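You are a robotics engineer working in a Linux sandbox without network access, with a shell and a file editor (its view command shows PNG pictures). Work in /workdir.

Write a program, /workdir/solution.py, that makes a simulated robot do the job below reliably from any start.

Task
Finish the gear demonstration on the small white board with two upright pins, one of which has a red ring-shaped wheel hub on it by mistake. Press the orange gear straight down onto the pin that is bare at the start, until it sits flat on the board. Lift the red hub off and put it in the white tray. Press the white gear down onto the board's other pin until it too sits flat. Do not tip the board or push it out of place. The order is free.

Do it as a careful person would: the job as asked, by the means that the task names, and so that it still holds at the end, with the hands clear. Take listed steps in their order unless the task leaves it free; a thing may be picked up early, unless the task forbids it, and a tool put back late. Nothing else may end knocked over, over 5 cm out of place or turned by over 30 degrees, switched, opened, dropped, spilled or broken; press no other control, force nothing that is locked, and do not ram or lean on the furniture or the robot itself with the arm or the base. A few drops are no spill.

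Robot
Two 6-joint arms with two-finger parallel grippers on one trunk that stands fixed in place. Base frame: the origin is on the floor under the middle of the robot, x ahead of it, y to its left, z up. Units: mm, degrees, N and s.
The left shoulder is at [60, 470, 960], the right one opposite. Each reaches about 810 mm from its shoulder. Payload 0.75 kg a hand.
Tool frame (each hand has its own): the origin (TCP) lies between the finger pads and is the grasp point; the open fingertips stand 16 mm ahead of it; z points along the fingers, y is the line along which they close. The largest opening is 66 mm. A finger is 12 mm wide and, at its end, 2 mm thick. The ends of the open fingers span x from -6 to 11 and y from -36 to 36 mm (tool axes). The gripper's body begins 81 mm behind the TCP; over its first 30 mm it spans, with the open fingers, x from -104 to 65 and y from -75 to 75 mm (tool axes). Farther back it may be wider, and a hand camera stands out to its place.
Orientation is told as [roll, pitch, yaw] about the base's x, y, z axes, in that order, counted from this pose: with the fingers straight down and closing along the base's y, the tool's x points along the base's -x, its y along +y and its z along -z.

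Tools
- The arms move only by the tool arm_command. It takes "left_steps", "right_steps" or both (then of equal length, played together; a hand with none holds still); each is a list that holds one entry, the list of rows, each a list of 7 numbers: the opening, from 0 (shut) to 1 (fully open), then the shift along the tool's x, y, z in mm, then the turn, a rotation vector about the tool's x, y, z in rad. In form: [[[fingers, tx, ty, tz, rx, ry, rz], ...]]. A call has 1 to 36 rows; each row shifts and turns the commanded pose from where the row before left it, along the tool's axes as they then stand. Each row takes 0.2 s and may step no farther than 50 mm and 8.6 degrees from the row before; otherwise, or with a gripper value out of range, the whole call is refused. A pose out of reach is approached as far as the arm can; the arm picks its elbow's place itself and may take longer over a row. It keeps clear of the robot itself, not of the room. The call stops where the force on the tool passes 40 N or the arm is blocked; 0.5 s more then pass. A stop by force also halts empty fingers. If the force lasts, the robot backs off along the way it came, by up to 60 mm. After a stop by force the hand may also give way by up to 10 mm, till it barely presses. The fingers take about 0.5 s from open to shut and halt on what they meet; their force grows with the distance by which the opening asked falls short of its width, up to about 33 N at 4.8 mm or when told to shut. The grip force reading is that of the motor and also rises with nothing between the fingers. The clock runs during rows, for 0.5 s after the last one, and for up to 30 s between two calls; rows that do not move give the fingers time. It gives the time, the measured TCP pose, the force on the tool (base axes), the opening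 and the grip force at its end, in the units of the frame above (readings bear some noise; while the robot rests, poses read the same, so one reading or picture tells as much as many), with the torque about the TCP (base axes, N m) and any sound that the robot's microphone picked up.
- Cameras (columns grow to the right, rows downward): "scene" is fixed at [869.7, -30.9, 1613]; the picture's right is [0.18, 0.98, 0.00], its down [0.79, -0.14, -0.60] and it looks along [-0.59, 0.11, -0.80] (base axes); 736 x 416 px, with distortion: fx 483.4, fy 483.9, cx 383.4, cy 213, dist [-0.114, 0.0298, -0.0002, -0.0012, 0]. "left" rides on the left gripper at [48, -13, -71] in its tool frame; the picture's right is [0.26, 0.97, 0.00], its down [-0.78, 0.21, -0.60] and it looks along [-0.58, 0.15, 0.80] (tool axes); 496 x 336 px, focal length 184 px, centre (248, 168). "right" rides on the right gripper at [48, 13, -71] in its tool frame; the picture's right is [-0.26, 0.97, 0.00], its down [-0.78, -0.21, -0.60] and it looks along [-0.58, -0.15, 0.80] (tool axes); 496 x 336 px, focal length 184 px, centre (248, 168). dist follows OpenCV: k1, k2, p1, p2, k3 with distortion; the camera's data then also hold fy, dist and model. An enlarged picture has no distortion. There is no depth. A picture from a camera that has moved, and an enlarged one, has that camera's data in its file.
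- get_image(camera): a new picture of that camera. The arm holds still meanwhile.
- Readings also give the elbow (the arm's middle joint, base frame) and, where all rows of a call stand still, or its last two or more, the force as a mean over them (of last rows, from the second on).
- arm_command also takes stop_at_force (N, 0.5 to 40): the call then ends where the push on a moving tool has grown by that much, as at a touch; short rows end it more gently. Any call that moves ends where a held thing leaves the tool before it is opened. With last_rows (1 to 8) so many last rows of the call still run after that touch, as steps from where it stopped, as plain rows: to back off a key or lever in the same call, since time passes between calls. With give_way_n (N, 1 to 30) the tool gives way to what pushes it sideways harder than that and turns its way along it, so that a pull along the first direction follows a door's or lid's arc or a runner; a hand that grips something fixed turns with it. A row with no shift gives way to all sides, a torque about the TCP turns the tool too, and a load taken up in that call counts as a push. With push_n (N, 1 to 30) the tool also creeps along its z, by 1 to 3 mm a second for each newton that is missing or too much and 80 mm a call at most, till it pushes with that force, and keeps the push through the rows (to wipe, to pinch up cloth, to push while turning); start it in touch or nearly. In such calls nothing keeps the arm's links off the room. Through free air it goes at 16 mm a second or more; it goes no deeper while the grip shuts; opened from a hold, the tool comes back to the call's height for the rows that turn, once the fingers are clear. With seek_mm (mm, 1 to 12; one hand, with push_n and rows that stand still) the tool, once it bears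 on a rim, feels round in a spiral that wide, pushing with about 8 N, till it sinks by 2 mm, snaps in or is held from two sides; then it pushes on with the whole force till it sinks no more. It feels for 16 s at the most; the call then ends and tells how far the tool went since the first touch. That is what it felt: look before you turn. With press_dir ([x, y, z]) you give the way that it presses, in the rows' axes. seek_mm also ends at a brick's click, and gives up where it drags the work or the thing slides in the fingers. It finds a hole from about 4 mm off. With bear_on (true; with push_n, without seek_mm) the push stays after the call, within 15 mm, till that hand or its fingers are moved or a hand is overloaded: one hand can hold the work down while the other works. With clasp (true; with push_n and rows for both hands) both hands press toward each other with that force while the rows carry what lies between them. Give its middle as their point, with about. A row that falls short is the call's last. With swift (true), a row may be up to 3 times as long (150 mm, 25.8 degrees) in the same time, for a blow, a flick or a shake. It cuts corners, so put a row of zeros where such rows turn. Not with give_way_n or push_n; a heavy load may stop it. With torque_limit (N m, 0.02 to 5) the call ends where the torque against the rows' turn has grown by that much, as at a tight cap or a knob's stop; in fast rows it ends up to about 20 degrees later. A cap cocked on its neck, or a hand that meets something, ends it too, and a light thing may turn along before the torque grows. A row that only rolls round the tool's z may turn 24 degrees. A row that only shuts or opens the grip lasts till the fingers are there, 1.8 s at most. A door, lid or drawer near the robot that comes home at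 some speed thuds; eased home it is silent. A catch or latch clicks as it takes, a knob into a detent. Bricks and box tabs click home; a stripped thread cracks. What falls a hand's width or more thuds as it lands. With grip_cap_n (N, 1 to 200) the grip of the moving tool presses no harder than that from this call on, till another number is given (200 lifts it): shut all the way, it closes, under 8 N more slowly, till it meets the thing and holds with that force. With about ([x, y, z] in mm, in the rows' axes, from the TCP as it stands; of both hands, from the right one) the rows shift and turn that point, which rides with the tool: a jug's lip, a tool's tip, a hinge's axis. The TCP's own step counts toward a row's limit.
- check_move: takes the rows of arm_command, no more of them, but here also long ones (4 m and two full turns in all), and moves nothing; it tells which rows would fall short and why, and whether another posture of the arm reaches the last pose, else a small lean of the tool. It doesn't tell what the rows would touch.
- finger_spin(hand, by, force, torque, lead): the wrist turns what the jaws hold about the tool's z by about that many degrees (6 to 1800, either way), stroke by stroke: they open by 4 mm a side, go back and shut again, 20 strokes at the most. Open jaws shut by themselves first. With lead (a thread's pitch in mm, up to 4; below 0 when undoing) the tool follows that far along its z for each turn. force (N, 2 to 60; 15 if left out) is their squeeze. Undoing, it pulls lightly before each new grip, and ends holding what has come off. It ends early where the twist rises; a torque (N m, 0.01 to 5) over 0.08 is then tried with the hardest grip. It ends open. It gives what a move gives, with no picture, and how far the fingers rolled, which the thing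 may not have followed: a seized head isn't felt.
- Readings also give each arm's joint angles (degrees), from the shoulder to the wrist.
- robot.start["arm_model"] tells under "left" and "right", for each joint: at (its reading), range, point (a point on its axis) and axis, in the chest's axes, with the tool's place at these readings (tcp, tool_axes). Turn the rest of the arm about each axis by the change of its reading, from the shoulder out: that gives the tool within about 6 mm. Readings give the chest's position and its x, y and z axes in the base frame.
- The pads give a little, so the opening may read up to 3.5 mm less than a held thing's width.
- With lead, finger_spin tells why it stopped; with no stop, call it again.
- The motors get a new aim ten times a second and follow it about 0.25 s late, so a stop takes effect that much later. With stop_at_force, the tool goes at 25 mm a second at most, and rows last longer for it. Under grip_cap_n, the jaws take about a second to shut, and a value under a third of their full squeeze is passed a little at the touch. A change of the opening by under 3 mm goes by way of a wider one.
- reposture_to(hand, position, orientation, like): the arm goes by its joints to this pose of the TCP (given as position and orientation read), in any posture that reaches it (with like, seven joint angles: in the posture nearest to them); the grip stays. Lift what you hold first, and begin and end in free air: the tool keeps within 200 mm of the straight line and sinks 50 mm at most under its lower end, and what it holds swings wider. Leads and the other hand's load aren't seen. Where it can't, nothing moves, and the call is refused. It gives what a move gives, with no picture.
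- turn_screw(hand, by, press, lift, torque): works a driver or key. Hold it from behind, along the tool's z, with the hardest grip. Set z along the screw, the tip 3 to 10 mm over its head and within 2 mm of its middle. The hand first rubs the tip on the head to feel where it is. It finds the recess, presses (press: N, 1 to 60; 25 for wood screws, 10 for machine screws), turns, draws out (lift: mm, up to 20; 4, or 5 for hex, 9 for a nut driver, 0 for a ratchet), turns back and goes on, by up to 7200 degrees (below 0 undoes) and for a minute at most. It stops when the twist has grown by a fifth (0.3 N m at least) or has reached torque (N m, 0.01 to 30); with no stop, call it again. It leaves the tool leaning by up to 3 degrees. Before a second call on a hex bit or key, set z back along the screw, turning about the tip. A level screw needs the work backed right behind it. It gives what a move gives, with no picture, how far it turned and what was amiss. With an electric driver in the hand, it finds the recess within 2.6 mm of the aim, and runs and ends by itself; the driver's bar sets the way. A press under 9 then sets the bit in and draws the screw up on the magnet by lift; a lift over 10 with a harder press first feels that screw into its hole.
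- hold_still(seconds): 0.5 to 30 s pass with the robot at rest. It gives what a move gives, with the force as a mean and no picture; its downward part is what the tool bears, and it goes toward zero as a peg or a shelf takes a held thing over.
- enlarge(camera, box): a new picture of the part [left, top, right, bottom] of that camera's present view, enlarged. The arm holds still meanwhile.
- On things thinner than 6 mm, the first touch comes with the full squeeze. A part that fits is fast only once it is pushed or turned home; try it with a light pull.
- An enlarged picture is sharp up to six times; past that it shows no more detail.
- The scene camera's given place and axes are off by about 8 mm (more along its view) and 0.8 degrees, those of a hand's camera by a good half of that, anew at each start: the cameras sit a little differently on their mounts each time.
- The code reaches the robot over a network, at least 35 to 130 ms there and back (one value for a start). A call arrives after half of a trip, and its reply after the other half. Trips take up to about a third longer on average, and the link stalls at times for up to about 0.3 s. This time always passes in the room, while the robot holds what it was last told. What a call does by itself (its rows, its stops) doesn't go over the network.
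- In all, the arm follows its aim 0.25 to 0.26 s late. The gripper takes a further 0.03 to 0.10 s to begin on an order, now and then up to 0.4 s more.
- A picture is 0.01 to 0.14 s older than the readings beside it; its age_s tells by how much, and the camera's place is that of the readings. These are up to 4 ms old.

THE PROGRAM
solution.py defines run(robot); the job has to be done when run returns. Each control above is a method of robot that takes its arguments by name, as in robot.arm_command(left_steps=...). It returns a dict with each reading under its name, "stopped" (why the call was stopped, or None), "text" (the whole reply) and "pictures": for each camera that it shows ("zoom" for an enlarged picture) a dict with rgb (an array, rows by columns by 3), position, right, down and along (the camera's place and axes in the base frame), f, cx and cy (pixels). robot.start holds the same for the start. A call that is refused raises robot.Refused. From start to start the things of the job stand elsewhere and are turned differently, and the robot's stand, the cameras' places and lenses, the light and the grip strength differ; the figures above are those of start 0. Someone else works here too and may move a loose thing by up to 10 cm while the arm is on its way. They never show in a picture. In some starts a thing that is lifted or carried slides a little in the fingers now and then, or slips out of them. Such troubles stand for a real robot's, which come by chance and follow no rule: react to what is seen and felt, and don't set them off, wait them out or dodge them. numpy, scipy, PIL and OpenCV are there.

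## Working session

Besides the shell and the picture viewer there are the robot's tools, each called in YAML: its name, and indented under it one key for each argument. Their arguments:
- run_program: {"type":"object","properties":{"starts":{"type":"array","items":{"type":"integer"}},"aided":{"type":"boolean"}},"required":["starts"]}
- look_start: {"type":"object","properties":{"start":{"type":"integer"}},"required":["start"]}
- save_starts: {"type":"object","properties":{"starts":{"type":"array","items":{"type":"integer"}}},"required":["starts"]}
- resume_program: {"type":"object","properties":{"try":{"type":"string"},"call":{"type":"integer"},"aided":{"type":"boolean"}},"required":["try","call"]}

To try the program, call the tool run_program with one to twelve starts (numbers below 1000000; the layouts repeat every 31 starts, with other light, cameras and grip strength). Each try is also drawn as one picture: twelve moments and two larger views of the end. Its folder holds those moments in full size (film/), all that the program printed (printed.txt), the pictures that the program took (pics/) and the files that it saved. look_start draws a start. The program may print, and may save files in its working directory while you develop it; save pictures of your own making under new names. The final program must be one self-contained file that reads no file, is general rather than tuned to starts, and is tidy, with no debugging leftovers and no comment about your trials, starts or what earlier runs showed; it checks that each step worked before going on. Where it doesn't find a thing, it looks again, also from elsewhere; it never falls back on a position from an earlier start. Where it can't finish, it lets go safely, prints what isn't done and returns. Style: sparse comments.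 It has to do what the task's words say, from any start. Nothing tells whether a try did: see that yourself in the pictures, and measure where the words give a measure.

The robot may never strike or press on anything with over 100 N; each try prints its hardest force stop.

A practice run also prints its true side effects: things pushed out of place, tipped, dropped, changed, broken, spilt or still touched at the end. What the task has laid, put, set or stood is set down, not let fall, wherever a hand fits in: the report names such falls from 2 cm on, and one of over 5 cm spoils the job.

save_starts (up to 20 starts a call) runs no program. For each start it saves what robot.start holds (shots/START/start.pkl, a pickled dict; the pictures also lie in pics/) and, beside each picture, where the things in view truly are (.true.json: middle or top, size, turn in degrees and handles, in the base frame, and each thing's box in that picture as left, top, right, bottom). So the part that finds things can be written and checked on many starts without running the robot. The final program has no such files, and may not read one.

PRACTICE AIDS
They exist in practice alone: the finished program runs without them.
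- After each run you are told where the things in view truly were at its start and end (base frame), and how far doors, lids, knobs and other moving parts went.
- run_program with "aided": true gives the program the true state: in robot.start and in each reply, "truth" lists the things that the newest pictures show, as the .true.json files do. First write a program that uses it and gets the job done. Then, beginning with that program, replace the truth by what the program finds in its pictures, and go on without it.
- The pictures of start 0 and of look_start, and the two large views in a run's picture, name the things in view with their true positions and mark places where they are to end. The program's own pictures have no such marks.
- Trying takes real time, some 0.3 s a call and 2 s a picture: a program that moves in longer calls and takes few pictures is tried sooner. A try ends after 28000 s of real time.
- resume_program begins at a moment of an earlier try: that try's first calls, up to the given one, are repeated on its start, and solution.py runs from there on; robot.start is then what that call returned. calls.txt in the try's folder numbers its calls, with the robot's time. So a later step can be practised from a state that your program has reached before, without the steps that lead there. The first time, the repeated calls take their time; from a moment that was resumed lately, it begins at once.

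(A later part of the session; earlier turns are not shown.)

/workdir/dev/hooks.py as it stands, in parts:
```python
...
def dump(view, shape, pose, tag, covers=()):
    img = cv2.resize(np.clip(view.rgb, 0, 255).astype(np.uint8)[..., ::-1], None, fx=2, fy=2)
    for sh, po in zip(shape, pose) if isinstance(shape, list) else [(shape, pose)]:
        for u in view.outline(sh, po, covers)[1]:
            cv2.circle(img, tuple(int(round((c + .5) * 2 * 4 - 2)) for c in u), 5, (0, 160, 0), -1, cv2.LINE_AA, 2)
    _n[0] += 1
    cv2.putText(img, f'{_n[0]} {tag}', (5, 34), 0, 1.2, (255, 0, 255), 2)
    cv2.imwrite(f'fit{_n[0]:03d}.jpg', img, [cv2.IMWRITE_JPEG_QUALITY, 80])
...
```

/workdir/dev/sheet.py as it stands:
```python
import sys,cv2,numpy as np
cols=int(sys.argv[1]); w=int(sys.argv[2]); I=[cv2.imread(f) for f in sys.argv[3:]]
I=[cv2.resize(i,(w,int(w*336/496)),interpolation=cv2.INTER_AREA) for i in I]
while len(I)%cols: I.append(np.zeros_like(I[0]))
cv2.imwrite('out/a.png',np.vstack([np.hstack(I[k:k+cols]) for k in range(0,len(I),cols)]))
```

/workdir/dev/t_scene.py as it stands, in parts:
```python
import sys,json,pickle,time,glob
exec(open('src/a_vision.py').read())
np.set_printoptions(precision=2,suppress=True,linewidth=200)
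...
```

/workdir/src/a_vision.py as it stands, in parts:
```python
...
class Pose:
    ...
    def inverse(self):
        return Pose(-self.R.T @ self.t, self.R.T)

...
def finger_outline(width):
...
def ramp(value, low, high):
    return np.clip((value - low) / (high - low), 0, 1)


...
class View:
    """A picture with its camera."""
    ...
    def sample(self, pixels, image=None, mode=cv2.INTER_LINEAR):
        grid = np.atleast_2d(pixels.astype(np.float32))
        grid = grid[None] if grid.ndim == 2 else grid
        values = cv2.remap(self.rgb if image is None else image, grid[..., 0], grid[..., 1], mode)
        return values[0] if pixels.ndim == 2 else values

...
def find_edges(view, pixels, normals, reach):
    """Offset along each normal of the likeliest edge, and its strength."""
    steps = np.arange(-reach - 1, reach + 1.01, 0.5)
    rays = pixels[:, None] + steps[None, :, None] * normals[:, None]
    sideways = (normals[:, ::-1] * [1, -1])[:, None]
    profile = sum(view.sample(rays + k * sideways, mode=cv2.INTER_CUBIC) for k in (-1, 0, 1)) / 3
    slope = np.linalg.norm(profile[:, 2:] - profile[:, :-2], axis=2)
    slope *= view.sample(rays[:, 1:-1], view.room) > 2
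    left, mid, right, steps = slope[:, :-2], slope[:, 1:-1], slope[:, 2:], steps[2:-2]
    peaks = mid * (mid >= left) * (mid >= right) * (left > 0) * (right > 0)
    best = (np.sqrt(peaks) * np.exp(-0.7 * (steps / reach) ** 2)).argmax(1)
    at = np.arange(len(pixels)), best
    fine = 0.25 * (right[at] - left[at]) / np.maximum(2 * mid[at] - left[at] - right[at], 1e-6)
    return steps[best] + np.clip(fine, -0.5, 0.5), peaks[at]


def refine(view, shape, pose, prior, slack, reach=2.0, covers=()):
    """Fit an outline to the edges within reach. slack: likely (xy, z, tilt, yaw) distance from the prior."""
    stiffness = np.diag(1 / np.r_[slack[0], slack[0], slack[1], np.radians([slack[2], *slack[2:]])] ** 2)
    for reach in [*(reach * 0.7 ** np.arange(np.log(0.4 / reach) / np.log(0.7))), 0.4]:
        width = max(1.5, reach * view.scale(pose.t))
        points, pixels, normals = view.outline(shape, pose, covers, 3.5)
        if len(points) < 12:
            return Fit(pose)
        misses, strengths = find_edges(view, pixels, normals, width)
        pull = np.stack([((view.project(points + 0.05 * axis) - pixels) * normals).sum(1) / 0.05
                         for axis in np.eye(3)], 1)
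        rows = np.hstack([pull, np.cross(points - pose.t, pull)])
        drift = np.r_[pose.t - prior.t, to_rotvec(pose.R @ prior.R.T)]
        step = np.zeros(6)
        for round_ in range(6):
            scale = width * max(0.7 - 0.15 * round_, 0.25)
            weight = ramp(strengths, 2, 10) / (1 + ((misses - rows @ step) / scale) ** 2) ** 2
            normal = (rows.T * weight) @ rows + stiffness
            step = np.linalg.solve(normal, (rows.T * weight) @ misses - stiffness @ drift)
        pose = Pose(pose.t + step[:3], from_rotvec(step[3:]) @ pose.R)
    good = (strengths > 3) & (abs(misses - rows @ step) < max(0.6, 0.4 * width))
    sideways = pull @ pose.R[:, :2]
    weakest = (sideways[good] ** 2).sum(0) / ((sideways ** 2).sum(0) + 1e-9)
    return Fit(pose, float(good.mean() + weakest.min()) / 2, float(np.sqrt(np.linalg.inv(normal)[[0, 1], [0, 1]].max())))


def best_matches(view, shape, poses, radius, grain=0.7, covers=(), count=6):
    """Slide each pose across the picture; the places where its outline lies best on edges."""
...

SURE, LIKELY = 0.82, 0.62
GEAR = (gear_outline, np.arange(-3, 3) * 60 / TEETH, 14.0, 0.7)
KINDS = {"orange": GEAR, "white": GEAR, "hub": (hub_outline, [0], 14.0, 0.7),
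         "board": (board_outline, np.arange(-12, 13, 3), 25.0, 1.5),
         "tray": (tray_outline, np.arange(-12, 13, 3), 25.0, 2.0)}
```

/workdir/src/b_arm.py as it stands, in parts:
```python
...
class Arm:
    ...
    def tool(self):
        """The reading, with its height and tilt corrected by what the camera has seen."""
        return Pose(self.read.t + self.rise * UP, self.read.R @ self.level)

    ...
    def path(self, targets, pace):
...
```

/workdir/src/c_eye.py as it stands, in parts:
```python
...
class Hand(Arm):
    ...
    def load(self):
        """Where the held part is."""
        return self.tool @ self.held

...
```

```bash
cd /workdir && grep -E 'board q|^ *[0-9.]+ [A-Z]' runs/010_start3/trace.txt | awk '$1<135 || $1>259' | cut -c1-110 | grep -v LOCATE; echo; awk '$1>285' runs/010_start3/trace.txt | grep -v '#' | cut -c1-170 | head -40
```

```text
   4.7 OVERVIEW ['board', 'tray', 'orange', 'white', 'hub']
   4.7 BRING orange
  10.9   #1 board q 0.90 s 0.11 [485.52 102.   897.16] yaw -0.4 tilt 2.42 d [-21.5   6.5  -2.8] 6.1s
  21.0 PICK left orange 10
  30.0 MOUNT left
  32.2   #7 board q 0.98 s 0.07 [481.79  98.42 901.51] yaw -0.7 tilt 0.74 d [ 1.  -1.   1.5] 0.0s
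  35.0   #9 board q 0.96 s 0.06 [481.    98.99 900.22] yaw -0.8 tilt 0.11 d [-0.2 -0.   0.2] 0.0s
  37.9   #11 board q 0.97 s 0.05 [481.24  98.72 900.14] yaw -0.8 tilt 0.04 d [ 0.3 -0.2  0.1] 0.0s
  42.7   #13 board q 0.97 s 0.05 [481.03  98.65 899.75] yaw -0.8 tilt 0.08 d [-0.2 -0.1 -0.2] 0.0s
  46.6   #15 board q 0.95 s 0.06 [480.96  98.34 899.72] yaw -0.7 tilt 0.12 d [-0.1 -0.3 -0.3] 0.0s
  46.6 RELEASE left
  51.0 CHECK left orange
  52.9   #16 board q 0.89 s 0.07 [481.45 103.26 900.41] yaw -0.8 tilt 0.50 d [0.5 5.  0.4] 0.5s
  52.9 BRING hub
  54.9 PICK left hub 15
  63.4 SET_DOWN left [384.98  -1.5  900.  ] yaw 0.0 tilt 0.00
  72.6 RELEASE left
  90.3 PICK right hub 15
  99.8 PUT_IN_TRAY right
 103.1 SET_DOWN right [ 471.5  -139.11  903.  ] yaw 0.0 tilt 0.00
 109.3 RELEASE right
 114.2 CHECK right hub
 116.0 BRING white
 123.7 PICK left white 15
 132.5 MOUNT left
 260.7 LET_GO left
 260.7 SET_DOWN left [484.98 238.5  900.  ] yaw 0.0 tilt 0.00
 268.4 RELEASE left
 276.3 PICK left white 15
 288.1 MOUNT left
 290.6   #111 board q 0.98 s 2.06 [485.33 108.83 896.9 ] yaw -3.3 tilt 0.89 d [-6.1  1.8 -3.1] 1.6s
 293.5   #112 board q 0.75 s 0.25 [480.83 110.05 896.51] yaw -3.3 tilt 1.28 d [-10.6   3.   -3.5] 1.5s
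 296.2   #114 board q 0.88 s 0.17 [485.97 110.53 899.49] yaw -3.4 tilt 0.29 d [ 6.  -1.2 -0.5] 1.7s
 300.5   #116 board q 0.84 s 0.20 [478.97 108.63 899.57] yaw -3.4 tilt 0.24 d [-6.7 -1.7 -0.4] 0.4s
 303.6   #118 board q 0.85 s 0.11 [480.66 110.95 903.46] yaw -2.7 tilt 5.30 d [1.6 2.2 3.5] 1.8s
 308.0   #120 board q 0.92 s 0.11 [480.62 106.26 900.44] yaw -2.5 tilt 0.15 d [ 0.1 -0.4  0.4] 0.0s
 311.0   #122 board q 0.85 s 0.14 [480.7  106.4  900.29] yaw -2.5 tilt 0.02 d [0.  0.3 0.3] 0.0s
 314.9   #124 board q 0.88 s 0.06 [479.35 106.28 899.37] yaw -2.7 tilt 0.24 d [-1.3 -0.1 -0.6] 0.0s
 314.9 RELEASE left
 319.3 CHECK left white
 321.1   #125 board q 0.92 s 0.06 [479.19 105.61 900.32] yaw -2.0 tilt 0.42 d [-0.  -0.7  0.3] 0.0s

 286.1      l n5 tool [486.4 239.8 920.3] cmd-read [ 1.3 -2.6  4.4] F [ 1.5 -2.2  8.1] w 48.1
 288.1      l n7 tool [486.7 239.  960.3] cmd-read [ 1.5 -3.  27.2] F [ 0.7  0.5 -9.3] w 48.1 move err [ 0.3  -0.8  -2.67] [ 0.2  0.3 -0. ]
 288.1 MOUNT left
 290.6      l n8 tool [518.1 107.3 963.3] cmd-read [ 1.3 -5.2 13.4] F [-18.7  14.7  -5.2] w 48.1 move err [-0.88  2.07 -0.16] [ 0.1  0.1 -0.3]
 290.6   OVER board False load-goal [-1.05  1.7  34.24] tilt 0.12 held [ 5.18  0.35 20.83] rise 0.7 [-1.26  2.71  0.45]
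 290.6 LOCATE left board
 293.5      l n3 tool [491.6 107.8 981. ] cmd-read [-2.  -1.3 31.8] F [ 20.  -15.8   2.8] w 48.1 move err [ 0.32  0.69 -7.23] [0.6 0.5 0.1]
 296.2      l n3 tool [508.4 107.5 971.4] cmd-read [ 1.7 -0.4  6.7] F [ 2.7 -2.8  6.2] w 48.1 move err [ 0.88 -2.55  7.92] [-0.9 -0.7 -0.2]
 296.2   OVER board True load-goal [-4.75 -1.96 42.42] tilt 1.02 held [ 5.23  0.34 20.8 ] rise 4.4 [-1.47  3.97  0.48]
 300.5      l n10 tool [513.4 109.1 949.3] cmd-read [-0.  -3.6  8.1] F [-10.7   9.7   0.8] w 48.1 settle err [ 0.14  0.48 -0.63] [-0.2  0.1  0.3]
 300.5   OVER board True load-goal [ 6.25  2.16 20.85] tilt 0.08 held [ 5.28  0.34 20.73] rise 4.9 [-1.69  4.01  0.54]
 303.6      l n10 tool [506.8 107.3 949.9] cmd-read [-0.1 -3.9  8. ] F [-3.9  2.2  3.6] w 48.1 settle err [0.06 0.3  0.03] [0.1 0.  0.2]
 303.6   OVER board True load-goal [-1.44 -0.13 17.63] tilt 5.15 held [ 5.29  0.31 20.74] rise 1.5 [ 2.22  0.6  -0.56]
 308.0      l n10 tool [507.9 105.6 947.5] cmd-read [-0.  -4.2 10.2] F [-11.3  11.8  -2. ] w 48.1 settle err [-0.28  0.4  -2.38] [ 0.3  0.1 -0.1]
 308.0   OVER board True load-goal [-0.86  0.51 18.22] tilt 0.20 held [ 5.33  0.29 20.66] rise 1.1 [ 2.28  0.46 -0.58]
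 311.0      l n10 tool [509.1 104.9 948.4] cmd-read [-0.9 -4.1 10.3] F [-8.9  8.8 -0.9] w 48.1 settle err [ 0.7   0.09 -1.41] [0.1 0.  0.1]
 311.0   OVER board True load-goal [ 0.26 -0.19 19.44] tilt 0.18 held [ 5.33  0.29 20.66] rise 0.8 [ 2.29  0.44 -0.59]
 312.6      l n4 tool [508.8 104.3 943.4] cmd-read [-0.9 -3.3  8.1] F [ 3.4 -1.8  5.5] w 48.1
 314.9      l n8 tool [507.2 103.9 928.1] cmd-read [ 0.3 -2.2  7.8] F [ 6.1 -5.2  9.6] w 48.1
 314.9   OVER board True load-goal [-0.01 -0.9  -0.64] tilt 0.25 held [ 5.4   0.34 20.61] rise 1.3 [ 2.46  0.62 -0.63]
 314.9 RELEASE left
 316.1      l n2 tool [507.  103.9 930.5] cmd-read [ 0.9 -3.6 13.6] F [-16.   13.9  -3.5] w 48.1
 317.7      l n4 tool [507.5 103.6 930.5] cmd-read [ 0.4 -3.3 13.6] F [ 4.4 -2.5  3.7] w 57.1
 319.3      l n5 tool [506.8 103.4 949.1] cmd-read [ 0.5 -4.1 36.7] F [-0.2  1.5 -7.8] w 57.1 move err [-0.7 -0.2 -3.4] [ 0.3  0.6 -0.2]
 319.3   in_place white True [-0.01 -0.9  -0.64] yaw -20.8 tilt 0.25
 319.3 CHECK left white
 321.1      l n6 tool [ 468.4  117.9 1034.1] cmd-read [-4.6  0.5 31.8] F [ 0.1  0.9 -8.1] w 66.1 move err [2.17 0.34 2.09] [ 0.  -0.3  0. ]
 321.1   in_place white True [ 0.25 -0.94 -1.31] yaw -21.0 tilt 0.07
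 324.0      l n10 tool [ 316.5  399.5 1093. ] cmd-read [-4.6  1.9  8.5] F [10.1 -3.4  6.1] w 66.1 move err [-4.3  -0.62  2.97] [-0.3 -0.9 -0.3]
```

```bash
cd /workdir && awk '$1>42 && $1<66' runs/010_start3/trace.txt | cut -c1-170; python dev/sheet.py 3 600 runs/010_start3/fit{016,017,018,111,112,114,116,118,120}.jpg
```

```text
  42.7      l n10 tool [453.7  98.3 949.8] cmd-read [ 0.1 -2.4  6.4] F [ 2.1 -1.2  6.6] w 48.2 settle err [0.51 0.15 0.18] [ 0.  -0.   0.1]
  42.7   #12 orange q 0.86 s 0.15 [451.69  99.07 928.99] yaw 29.9 tilt 0.09 d [ 0.  -0.1 -0.1] 0.0s
  42.7   #13 board q 0.97 s 0.05 [481.03  98.65 899.75] yaw -0.8 tilt 0.08 d [-0.2 -0.1 -0.2] 0.0s
  42.7   OVER board True load-goal [ 0.62  0.04 21.2 ] tilt 0.09 held [ 5.91  0.02 20.47] rise 2.2 [ 2.04  1.25 -0.53]
  44.5      l n5 tool [452.7  97.7 942.6] cmd-read [ 0.5 -1.8  5.1] F [ 2.9 -1.7  6. ] w 48.2
  46.6      l n7 tool [452.6  97.6 927.8] cmd-read [ 0.9 -1.3  5. ] F [ 5.3 -5.3 10.4] w 48.2
  46.6   #14 orange q 0.83 s 0.17 [450.4   98.42 906.96] yaw 29.9 tilt 0.10 d [-0.1  0.1  0.2] 0.0s
  46.6   #15 board q 0.95 s 0.06 [480.96  98.34 899.72] yaw -0.7 tilt 0.12 d [-0.1 -0.3 -0.3] 0.0s
  46.6   OVER board True load-goal [-0.54 -0.31 -0.71] tilt 0.18 held [ 6.05  0.07 20.26] rise 2.5 [ 2.14  1.3  -0.55]
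  46.6 RELEASE left
  47.8      l n2 tool [452.   97.5 928.1] cmd-read [ 2.3 -2.3 12.3] F [-3.2  4.1  0.2] w 48.2
  49.4      l n4 tool [452.   97.6 928.5] cmd-read [ 2.3 -2.4 11.9] F [-8.6  8.1 -0.9] w 57.3
  51.0      l n5 tool [451.7  97.6 946. ] cmd-read [ 1.4 -3.  33.5] F [ 0.7 -0.2 -8.9] w 57.3 move err [-0.3  0.  -4.5] [ 0.6  0.6 -0.1]
  51.0   in_place orange True [-0.54 -0.31 -0.71] yaw 30.6 tilt 0.18
  51.0 CHECK left orange
  52.9      l n6 tool [ 467.6  111.3 1037.3] cmd-read [ 1.7 -0.5 10.7] F [-19.4  15.7  -8.9] w 65.8 move err [-0.4  1.6  5.3] [-0.5 -0.1  0.2]
  52.9   #16 board q 0.89 s 0.07 [481.45 103.26 900.41] yaw -0.8 tilt 0.50 d [0.5 5.  0.4] 0.5s
  52.9   #17 orange q 0.93 s 0.16 [451.84 101.47 905.84] yaw 30.9 tilt 0.72 d [ 0.1 -1.  -1.5] 0.0s
  52.9   in_place orange True [-0.39 -1.3  -2.16] yaw 31.6 tilt 0.72
  52.9 BRING hub
  52.9 LOCATE left hub
  54.9      l n4 tool [502.1 109.5 978.9] cmd-read [ 4.  -1.  11.2] F [-19.6  15.5  -6. ] w 65.8 move err [ 1.75 -0.4   1.02] [-0.1 -0.7 -0.1]
  54.9 calibrate left False [0. 0. 0.]
  54.9   #18 hub q 0.98 s 0.14 [509.77  97.67 907.04] yaw -1.0 tilt 0.14 d [ 3.5 -7.4 -1. ] 0.1s
  54.9   in_place hub False [ 16.11 239.09   5.  ] yaw -1.0 tilt 0.00
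  54.9 PICK left hub 15
  58.2      l n11 tool [508.4  97.6 940.9] cmd-read [ 0.1 -2.8  7.8] F [ 3.  -1.6  6.8] w 65.8 settle err [-1.03 -0.15 -2.39] [ 0.1  0.3 -0.1]
  58.2   #19 hub q 0.97 s 0.11 [509.75  97.31 908.63] yaw -1.8 tilt 0.07 d [ 0.1 -0.3  0.6] 0.0s
  59.8      l n4 tool [508.1  97.4 928.5] cmd-read [ 0.4 -2.6  8.1] F [ 4.5 -2.6  7.1] w 65.7
  61.6      l n5 tool [507.8  97.  928.4] cmd-read [ 0.7 -2.2  8.2] F [-1.8  2.9  4.8] w 50.7
  63.4      l n6 tool [506.9  97.  957.8] cmd-read [ 0.6 -2.6 36.1] F [-1.1  0.7 -8.2] w 50.7 move err [-0.9  0.  -4.7] [0.4 0.7 0.2]
  63.4   #20 hub q 0.97 s 0.10 [506.47  96.37 937.64] yaw -1.8 tilt 0.87 d [-1.7 -0.2 -0.2] 0.0s
  63.4 SET_DOWN left [384.98  -1.5  900.  ] yaw 0.0 tilt 0.00
```

View /workdir/out/a.png

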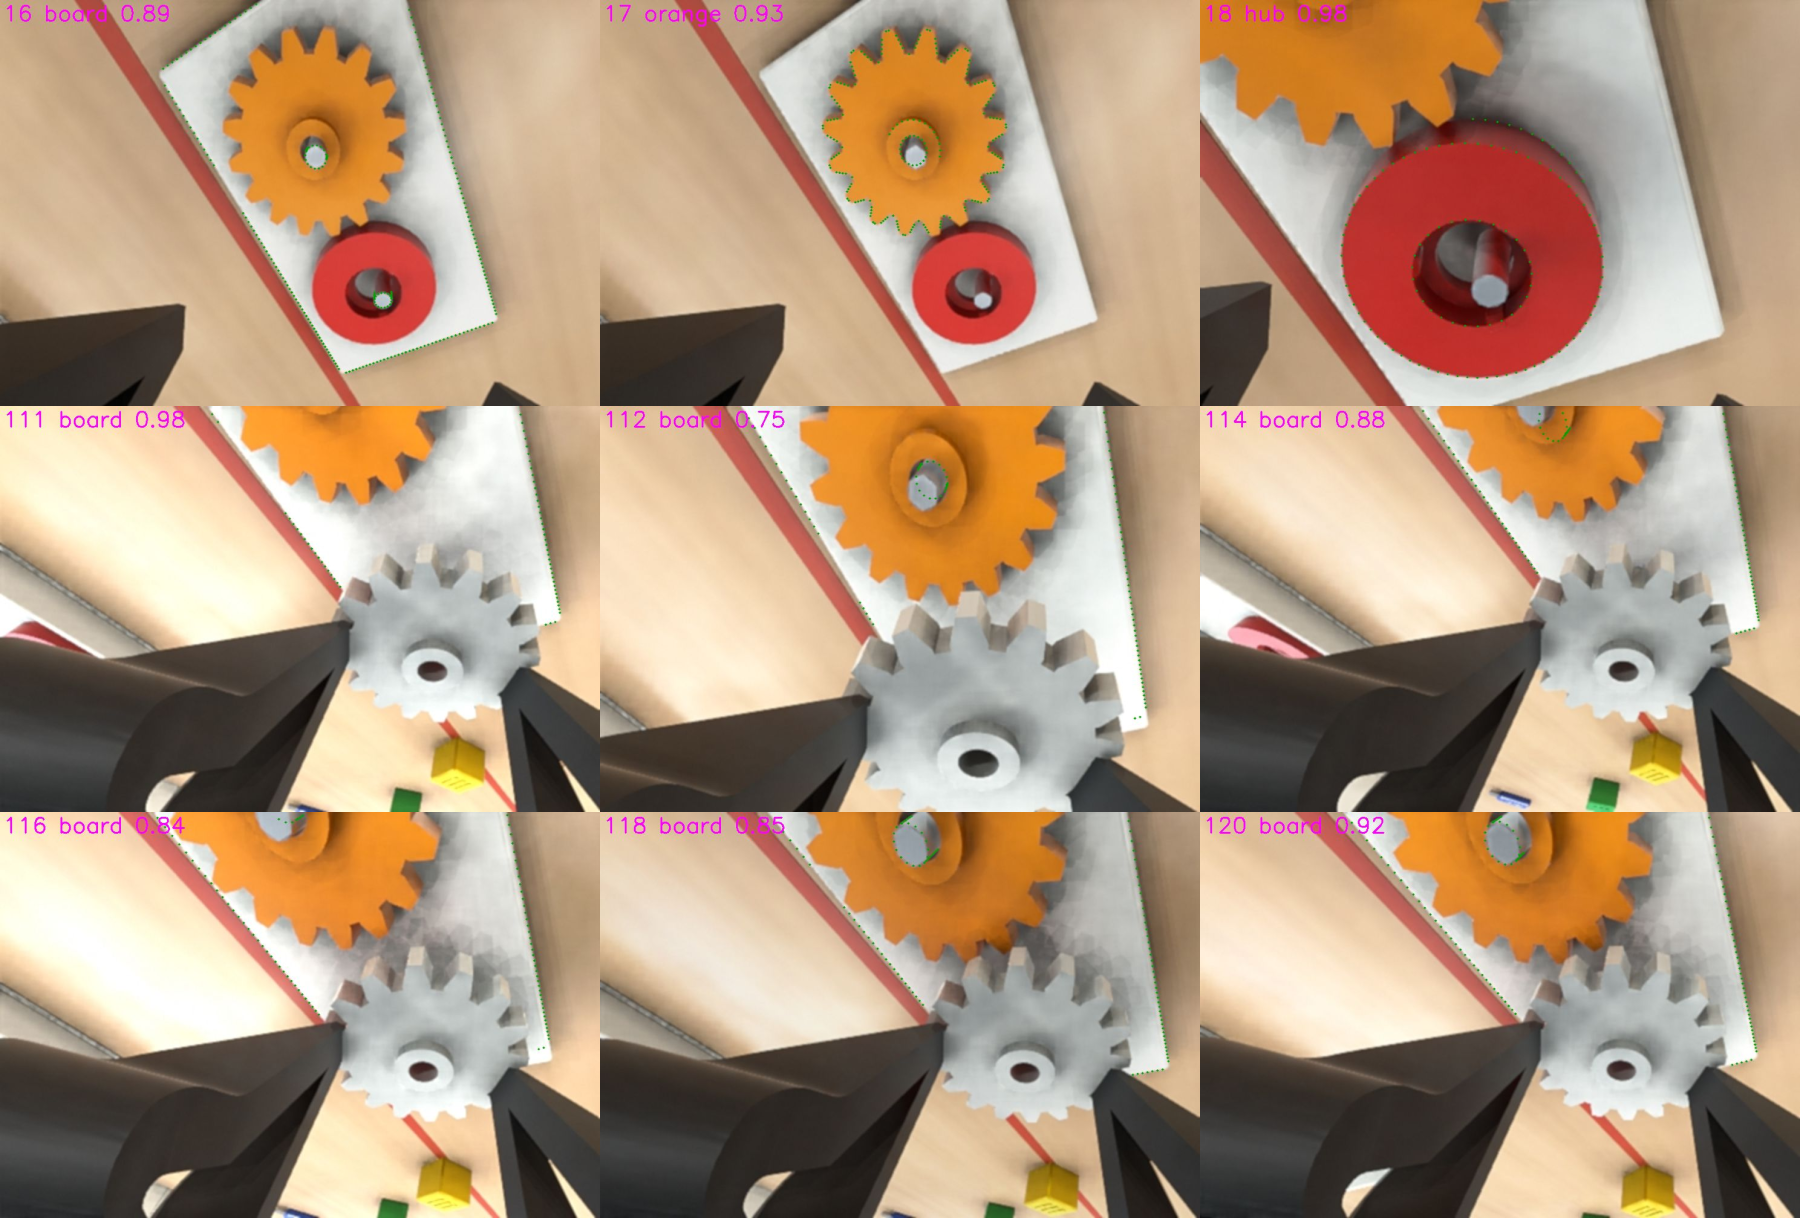

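```bash
cd /workdir && grep -h calibrate runs/010_start*/trace.txt; cat > dev/off.py <<'E'
import glob,pickle,sys,os,time
for f in sorted(glob.glob('/workdir/src/*.py')): exec(compile(open(f).read(),f,'exec'))
raw_match=match
exec(open('/workdir/dev/hooks.py').read())
def log(run): return pickle.load(open(glob.glob(f'/workdir/runs/{run}')[0]+'/log.pkl','rb'))
def vw(L,i): e=L['views'][i]; return View(e['pic'],Pose(*e['cam']))
def args(L,m): return vw(L,m['view']),m['name'],Pose(*m['guess']),[(Pose(c[0],c[1]),c[2],c[3]) for c in m['covers']],m['doubt'],m['astray']
os.makedirs('/workdir/out/f',exist_ok=True); os.chdir('/workdir/out/f')
for f in glob.glob('*.jpg'): os.remove(f)
E
cat > dev/t_cal.py <<'E'
exec(open('/workdir/dev/off.py').read())
for s in range(4):
    L=log(f'010_start{s}')
    used={m['view'] for m in L['matches']}
    for i,e in enumerate(L['views']):
        if i in used or e['pic']['f']<190 or e['width']<60: continue
        view=vw(L,i); tool=Pose(*e['tool']); orig=vw(L,i)
        shade = view.rgb.max(2)
        view.rgb = np.dstack([100 * ramp(shade / np.percentile(shade, 75), 0.25, 0.55)] * 3).astype(np.float32)
        view.room[4:-4, 4:-4] = 10; orig.room=view.room
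        outline = finger_outline(e['width'])
        start = best_matches(view, lambda eye: outline, [tool], 12)[0]
        fit = refine(view, lambda eye: outline, start, tool, (10, 10, 0.4, 0.4), 6)
        print(s,i,e['side'],round(fit.quality,2),(fit.pose.inverse()@view.camera).t-(tool.inverse()@view.camera).t)
        dump(orig,lambda eye:outline,fit.pose,f'{s} {fit.quality:.2f}')
E
python dev/t_cal.py; python dev/sheet.py 4 480 out/f/*.jpg
```

```text
  10.7 calibrate left True [ 0.33 -1.82 -5.03]
  71.2 calibrate right True [-0.91  2.35  1.25]
  11.2 calibrate left True [ 12.06  -1.12 -11.84]
  73.4 calibrate right True [-3.08 -2.13  7.13]
  10.4 calibrate left True [ 0.67 -0.33 -1.56]
  71.0 calibrate right True [-5.68 -1.08  6.22]
  10.9 calibrate left False [0. 0. 0.]
  18.4 calibrate left False [0. 0. 0.]
  54.9 calibrate left False [0. 0. 0.]
  84.6 calibrate right True [1.9  0.37 3.88]
 121.3 calibrate left True [ 1.54  0.54 -1.63]
0 0 left 0.83 [ 0.33 -1.82 -5.03]
0 14 right 0.84 [-0.91  2.35  1.25]
1 0 left 0.88 [ 12.06  -1.12 -11.84]
1 15 right 1.0 [-3.08 -2.13  7.13]
2 0 left 1.0 [ 0.67 -0.33 -1.56]
2 14 right 0.94 [-5.68 -1.08  6.22]
3 0 left 0.81 [ 1.34  0.59 -1.21]
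3 2 left 0.79 [ 1.32  0.52 -1.18]
3 14 left 0.79 [ 1.41  0.52 -1.38]
3 19 right 0.85 [1.9  0.37 3.88]
3 27 left 0.83 [ 1.54  0.54 -1.63]
```

View /workdir/out/a.png

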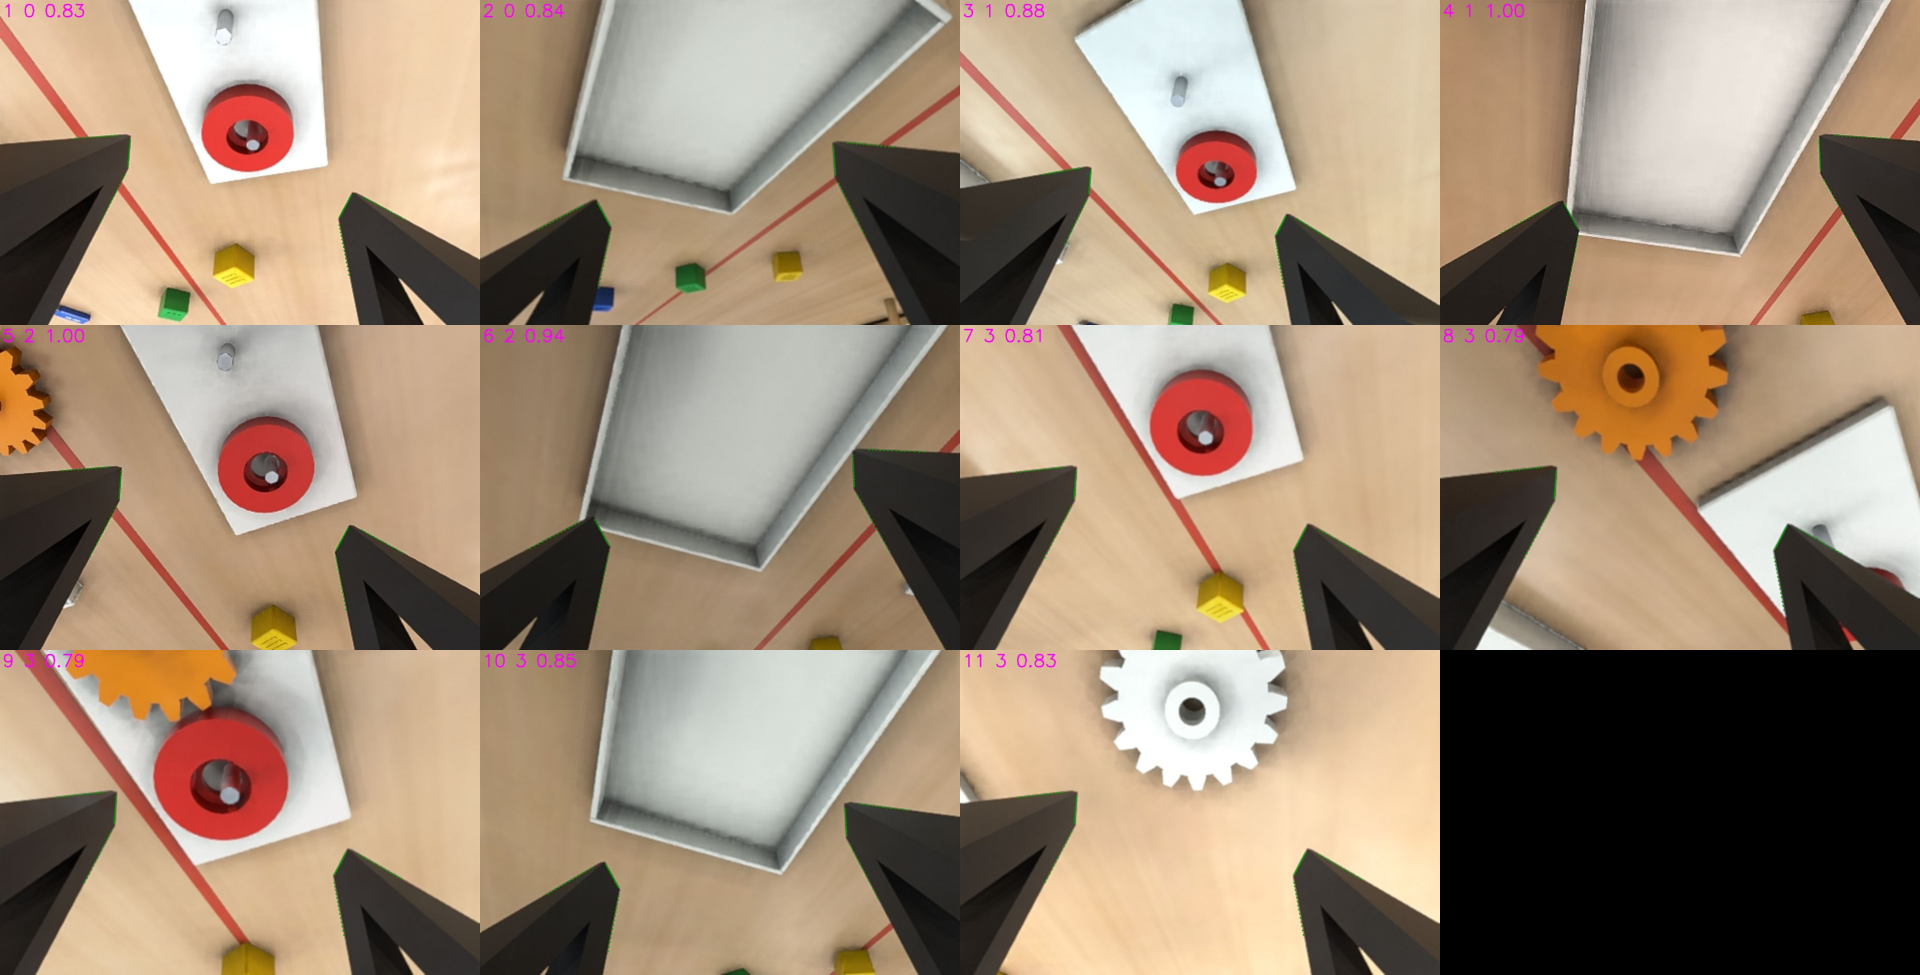

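```bash
cd /workdir && python - <<'E'
import re
p='src/a_vision.py'; s=open(p).read()
s=s.replace('''    """Offset along each normal of the likeliest edge, and its strength."""''','''    """Offset along each normal of the likeliest edge, its strength, and whether it runs the right way."""''')
s=s.replace('''    profile = sum(view.sample(rays + k * sideways, mode=cv2.INTER_CUBIC) for k in (-1, 0, 1)) / 3
''','''    strips = [view.sample(rays + k * sideways, mode=cv2.INTER_CUBIC) for k in (-1, 0, 1)]
    profile = sum(strips) / 3
''')
s=s.replace('''    return steps[best] + np.clip(fine, -0.5, 0.5), peaks[at]
''','''    slant = np.linalg.norm((strips[2] - strips[0])[:, 2:-2][at], axis=1) / 2
    return steps[best] + np.clip(fine, -0.5, 0.5), peaks[at], slant < 0.55 * peaks[at]
''')
s=s.replace("misses, strengths = find_edges(","misses, strengths, aligned = find_edges(")
s=s.replace('''    good = (strengths > 3) & (abs(misses - rows @ step) < max(0.6, 0.4 * width))
''','''    good = aligned & (strengths > max(3, FAINT * np.percentile(strengths, 75)))
    good &= abs(misses - rows @ step) < max(0.6, 0.4 * width)
''')
s=s.replace("SURE, LIKELY = 0.82, 0.62","SURE, LIKELY, FAINT = 0.82, 0.62, 0.2")
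open(p,'w').write(s)
E
cat > dev/t_q.py <<'E'
exec(open('/workdir/dev/off.py').read())
names=sys.argv[2].split(',')
for run in sorted(glob.glob('/workdir/runs/'+sys.argv[1])):
    L=log(os.path.basename(run)); out=[]
    for m in L['matches']:
        if m['name'] not in names: continue
        v,name,g,cov,doubt,astray=args(L,m)
        f0=Pose(*m['fit']); shape,_,_,grain=KINDS[name]
        qs=[]
        for FAINT in (0,0.1,0.2,0.3):
            f=refine(v,shape,f0,g,(30,*doubt,30),0.6,cov); qs.append(f.quality)
        if f.spread<10: out.append(f"#{m['n']} {name[0]} {m['q']:.2f}>"+'/'.join(f'{100*q:.0f}' for q in qs))
    print(run[14:],'  '.join(out[:14]+out[14:][-12:]))
E
python dev/t_q.py '010_*' board,tray; python dev/t_q.py '010_*' white,orange,hub
```

```text
010_start0 #1 b 0.91>87/87/86/85  #6 b 1.00>99/99/99/98  #8 b 0.95>95/95/95/95  #10 b 0.95>94/94/94/94  #12 b 0.95>94/94/94/94  #13 b 0.94>93/93/91/91  #19 t 1.00>100/100/100/98  #24 t 1.00>100/100/100/100  #26 t 0.97>97/97/97/97  #34 b 0.84>80/80/79/57  #37 b 0.70>69/69/69/56  #40 b 0.78>78/78/76/70  #43 b 0.66>65/65/65/63  #46 b 0.65>64/64/64/61  #72 b 0.85>70/66/64/64  #74 b 0.74>73/39/39/39  #76 b 0.77>57/42/41/41  #78 b 0.70>89/39/39/39  #80 b 0.76>70/53/40/40  #82 b 1.00>98/98/95/78  #84 b 0.87>82/72/72/72  #86 b 0.84>84/84/79/74  #88 b 0.76>71/71/66/65  #90 b 0.83>82/82/66/66  #92 b 0.82>78/75/72/67  #93 b 0.82>79/79/79/78
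010_start1 #1 b 0.84>83/83/83/82  #6 b 1.00>100/100/99/99  #8 b 0.95>94/94/93/93  #10 b 0.94>93/93/93/93  #12 b 0.95>95/95/94/94  #13 b 0.88>88/88/88/88  #20 t 0.86>82/42/38/38  #26 t 0.83>70/64/43/37  #36 t 0.91>64/61/57/53
010_start2 #1 b 0.94>91/89/86/85  #6 b 1.00>99/99/99/99  #8 b 0.94>94/94/94/94  #10 b 0.94>94/94/94/93  #12 b 0.97>97/97/96/95  #13 b 0.91>90/89/89/89  #19 t 1.00>100/100/100/100  #24 t 1.00>100/100/100/100  #26 t 1.00>100/100/100/100  #33 b 0.87>88/88/85/75  #36 b 0.91>91/91/86/70  #39 b 0.87>87/87/75/70  #42 b 0.90>87/87/85/66  #45 b 0.84>81/81/79/67  #90 b 0.94>94/94/87/70  #93 b 0.84>81/81/71/58  #96 b 0.85>87/87/81/69  #99 b 0.83>80/80/75/63  #102 b 0.88>80/80/80/60  #105 b 0.83>76/76/76/66  #111 b 0.87>87/87/87/81  #113 b 0.84>90/90/90/88  #115 b 0.79>79/79/79/79  #117 b 0.88>86/86/86/84  #119 b 0.88>78/78/78/58  #120 b 0.91>90/90/90/90
010_start3 #1 b 0.90>81/76/70/62  #7 b 0.98>98/98/98/98  #9 b 0.96>96/96/96/94  #11 b 0.97>97/97/97/96  #13 b 0.97>96/96/95/95  #15 b 0.95>94/94/92/89  #16 b 0.89>89/89/89/88  #22 t 1.00>100/100/100/100  #27 t 0.93>93/93/93/93  #29 t 1.00>100/100/100/100  #37 b 0.83>81/81/81/77  #40 b 0.77>73/73/73/69  #43 b 0.75>75/75/75/71  #46 b 0.75>72/72/71/71  #100 b 0.72>72/45/45/45  #102 b 0.83>74/46/46/46  #104 b 0.66>54/40/40/40  #111 b 0.98>98/98/98/98  #112 b 0.75>73/71/71/71  #114 b 0.88>87/86/78/50  #116 b 0.84>84/69/42/42  #118 b 0.85>85/85/85/85  #120 b 0.92>85/85/85/84  #122 b 0.85>84/84/84/84  #124 b 0.88>87/87/87/83  #125 b 0.92>91/91/91/91
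010_start0 #2 o 1.00>100/100/100/85  #3 o 0.99>99/99/97/95  #4 o 0.94>92/88/86/82  #5 o 0.89>84/83/78/74  #7 o 0.90>86/85/76/70  #9 o 0.91>88/85/80/73  #11 o 0.91>89/89/79/67  #14 o 0.97>47/47/45/44  #15 h 1.00>100/100/88/64  #16 h 0.98>97/78/67/53  #17 h 0.98>98/95/72/67  #18 h 1.00>99/94/82/68  #20 h 0.96>95/95/95/91  #21 h 0.97>96/96/96/92  #71 w 0.98>95/91/86/83  #73 w 0.98>94/88/85/82  #75 w 0.98>94/89/84/83  #77 w 0.97>94/89/86/83  #79 w 0.98>95/89/84/82  #81 w 0.98>93/85/85/82  #83 w 0.98>97/95/87/84  #85 w 1.00>97/96/87/84  #87 w 0.97>96/93/89/84  #89 w 0.97>95/93/88/83  #91 w 0.93>90/89/87/84  #94 w 0.97>66/63/57/50
010_start1 #2 o 1.00>100/100/100/99  #3 o 1.00>100/100/100/97  #4 o 0.99>95/95/85/82  #5 o 0.95>93/93/89/82  #7 o 0.95>90/89/85/76  #9 o 0.93>90/90/79/72  #11 o 0.90>85/82/76/70  #14 o 0.96>96/95/95/95  #15 h 1.00>99/99/88/70  #16 h 0.97>96/82/77/68  #17 h 0.96>96/81/74/63  #18 h 1.00>100/96/76/65  #19 h 1.00>98/98/91/82  #21 h 0.99>99/99/94/88  #31 h 0.96>97/97/96/92  #32 h 0.99>99/99/91/75  #33 h 0.98>97/97/78/65  #34 h 1.00>100/88/75/59  #35 h 0.96>96/84/79/75  #37 h 0.98>98/95/82/75  #38 h 1.00>99/93/82/71  #39 h 0.98>96/96/95/90  #40 h 0.97>97/97/84/75  #41 h 0.98>97/97/97/92  #42 h 0.98>97/97/85/77  #43 h 0.97>97/97/83/77
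010_start2 #2 o 1.00>99/99/94/87  #3 o 0.98>99/99/94/81  #4 o 0.91>91/90/85/78  #5 o 0.93>91/89/87/81  #7 o 0.94>92/89/80/75  #9 o 0.92>89/87/81/74  #11 o 0.91>89/86/79/70  #14 o 0.97>96/96/96/94  #15 h 1.00>99/96/70/64  #16 h 0.99>99/95/76/62  #17 h 0.97>96/96/96/83  #18 h 1.00>100/88/76/73  #20 h 0.97>96/96/96/87  #21 h 0.96>96/95/86/77  #100 w 0.93>92/92/89/83  #103 w 0.98>93/92/88/81  #106 w 0.98>96/91/82/74  #107 w 1.00>100/100/100/100  #108 w 0.99>99/99/99/99  #109 w 0.99>97/90/82/79  #110 w 0.99>94/93/91/80  #112 w 0.98>96/94/90/85  #114 w 0.99>97/94/88/81  #116 w 0.99>97/97/89/82  #118 w 0.92>85/76/69/68  #121 w 0.99>98/96/91/83
010_start3 #2 o 0.20>12/12/12/12  #3 o 0.98>97/97/97/90  #4 o 0.97>97/97/97/95  #5 o 0.92>91/90/89/81  #6 o 0.89>88/87/85/78  #8 o 0.84>81/80/76/73  #10 o 0.88>85/82/79/71  #12 o 0.86>83/81/78/74  #14 o 0.83>81/81/78/71  #17 o 0.93>94/94/92/92  #18 h 0.98>98/96/79/74  #19 h 0.97>96/85/70/62  #20 h 0.97>97/97/92/82  #21 h 0.96>94/88/74/72  #106 w 0.99>99/99/99/99  #107 w 0.97>97/97/97/96  #108 w 1.00>99/99/99/94  #109 w 0.96>95/94/91/82  #110 w 0.98>95/94/88/76  #113 w 0.98>95/93/86/72  #115 w 0.98>95/95/90/86  #117 w 0.97>96/95/87/80  #119 w 0.98>96/96/86/78  #121 w 0.96>93/93/88/78  #123 w 0.85>80/76/71/66  #126 w 0.97>97/96/90/82
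```

```bash
cd /workdir && sed -i 's/0.82, 0.62, 0.2/0.82, 0.62, 0.1/' src/a_vision.py; python dev/sheet.py 3 640 runs/010_start0/fit{014,094,086,090,074}.jpg runs/010_start3/fit001.jpg; grep -E '#(14|94) ' runs/010_start0/trace.txt
```

```text
  40.2   #14 orange q 0.97 s 0.19 [536.84 177.93 906.03] yaw 19.9 tilt 0.20 d [-0.  -0.2 -1.2] 0.0s
 248.7   #94 white q 0.97 s 0.40 [595.48 175.37 906.69] yaw -11.2 tilt 0.04 d [ 0.2 -0.4 -1.2] 0.0s
```

View /workdir/out/a.png

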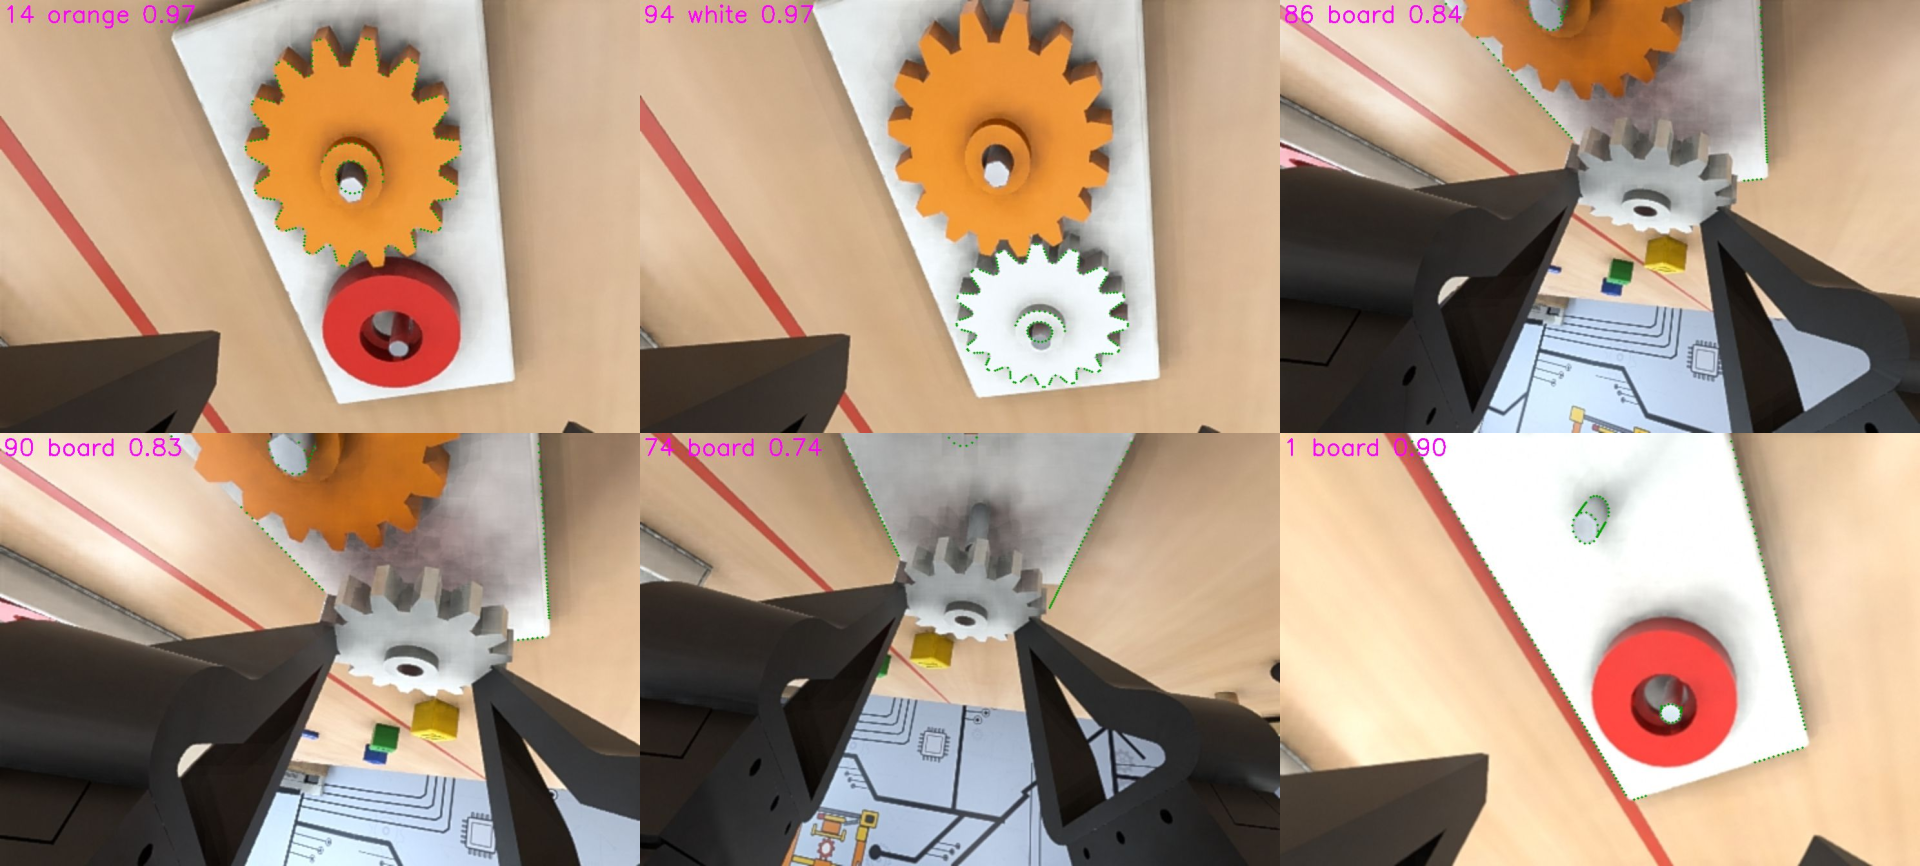

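```bash
cd /workdir && python - <<'E'
import cv2,numpy as np,json
I=[cv2.imread(f'shots/{s}/pics/000_scene.png')[130:416,150:650] for s in (0,4,10,12,13,17,18,22,30)]
cv2.imwrite('out/a.png',cv2.resize(np.vstack([np.hstack(I[k:k+3]) for k in (0,3,6)]),None,fx=1.25,fy=1.25))
for s in range(31):
    T=json.load(open(f'shots/{s}/pics/000_scene.true.json')); T=T.get('things',T)
    g=lambda n:[t for t in T if t['name']==n]
    b=g('gear board')[0]; p=g('second gear pin')[0]['top']
    print(s,b['centre'][:2],b['yaw'],'az',round(np.degrees(np.arctan2(p[1]-470,p[0]-60))),[t['centre'][:2] for t in g('bored gear')],end=' | ')
E
```

```text
0 [563.0, 170.0] 0.0 az -29 [[468.0, 84.0], [425.0, 253.0]] | 1 [515.0, 70.0] 0.0 az -40 [[379.0, -4.0], [457.0, 235.0]] | 2 [495.0, 120.0] 0.0 az -37 [[433.0, -4.0], [381.0, 274.0]] | 3 [480.0, 105.0] 0.0 az -39 [[351.0, 79.0], [481.0, 249.0]] | 4 [561.0, 120.0] 0.0 az -33 [[504.0, 6.0], [453.0, 255.0]] | 5 [527.0, 170.0] 0.0 az -31 [[400.0, 120.0], [509.0, 311.0]] | 6 [560.0, 170.0] 0.0 az -30 [[490.0, 45.0], [404.0, 303.0]] | 7 [480.0, 67.0] 0.0 az -42 [[416.0, -40.0], [369.0, 232.0]] | 8 [530.0, 133.0] 0.0 az -34 [[453.0, 25.0], [508.0, 226.0]] | 9 [546.0, 170.0] 0.0 az -30 [[391.0, 66.0], [552.0, 259.0]] | 10 [571.0, 170.0] 0.0 az -29 [[517.0, 38.0], [455.0, 232.0]] | 11 [482.0, 70.0] 0.0 az -42 [[397.0, -66.0], [444.0, 179.0]] | 12 [347.0, 170.0] 0.0 az -44 [[334.0, 52.0], [318.0, 308.0]] | 13 [572.0, 170.0] 0.0 az -29 [[471.0, 52.0], [519.0, 268.0]] | 14 [543.0, 170.0] 0.0 az -30 [[431.0, 66.0], [496.0, 269.0]] | 15 [530.0, 162.0] 0.0 az -32 [[529.0, 34.0], [502.0, 255.0]] | 16 [439.0, 70.0] 0.0 az -45 [[344.0, -57.0], [440.0, 202.0]] | 17 [422.0, 120.0] 0.0 az -42 [[428.0, 22.0], [378.0, 247.0]] | 18 [571.0, 170.0] 0.0 az -29 [[476.0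, 70.0], [561.0, 333.0]] | 19 [495.0, 70.0] 0.0 az -41 [[465.0, -18.0], [465.0, 159.0]] | 20 [422.0, 70.0] 0.0 az -46 [[409.0, -43.0], [405.0, 216.0]] | 21 [480.0, 135.0] 0.0 az -37 [[345.0, 19.0], [344.0, 251.0]] | 22 [530.0, -72.0] 0.0 az -47 [[539.0, -178.0], [458.0, 151.0]] | 23 [419.0, 120.0] 0.0 az -42 [[403.0, 15.0], [360.0, 208.0]] | 24 [530.0, 80.0] 0.0 az -38 [[416.0, -17.0], [470.0, 225.0]] | 25 [485.0, 120.0] 0.0 az -38 [[348.0, 17.0], [444.0, 223.0]] | 26 [429.0, 170.0] 0.0 az -37 [[424.0, 87.0], [435.0, 275.0]] | 27 [449.0, 170.0] 0.0 az -36 [[329.0, 99.0], [441.0, 331.0]] | 28 [405.0, 70.0] 0.0 az -47 [[411.0, -20.0], [330.0, 175.0]] | 29 [525.0, 120.0] 0.0 az -35 [[469.0, 0.0], [533.0, 208.0]] | 30 [564.0, 170.0] 0.0 az -29 [[538.0, 35.0], [433.0, 300.0]] | 
```

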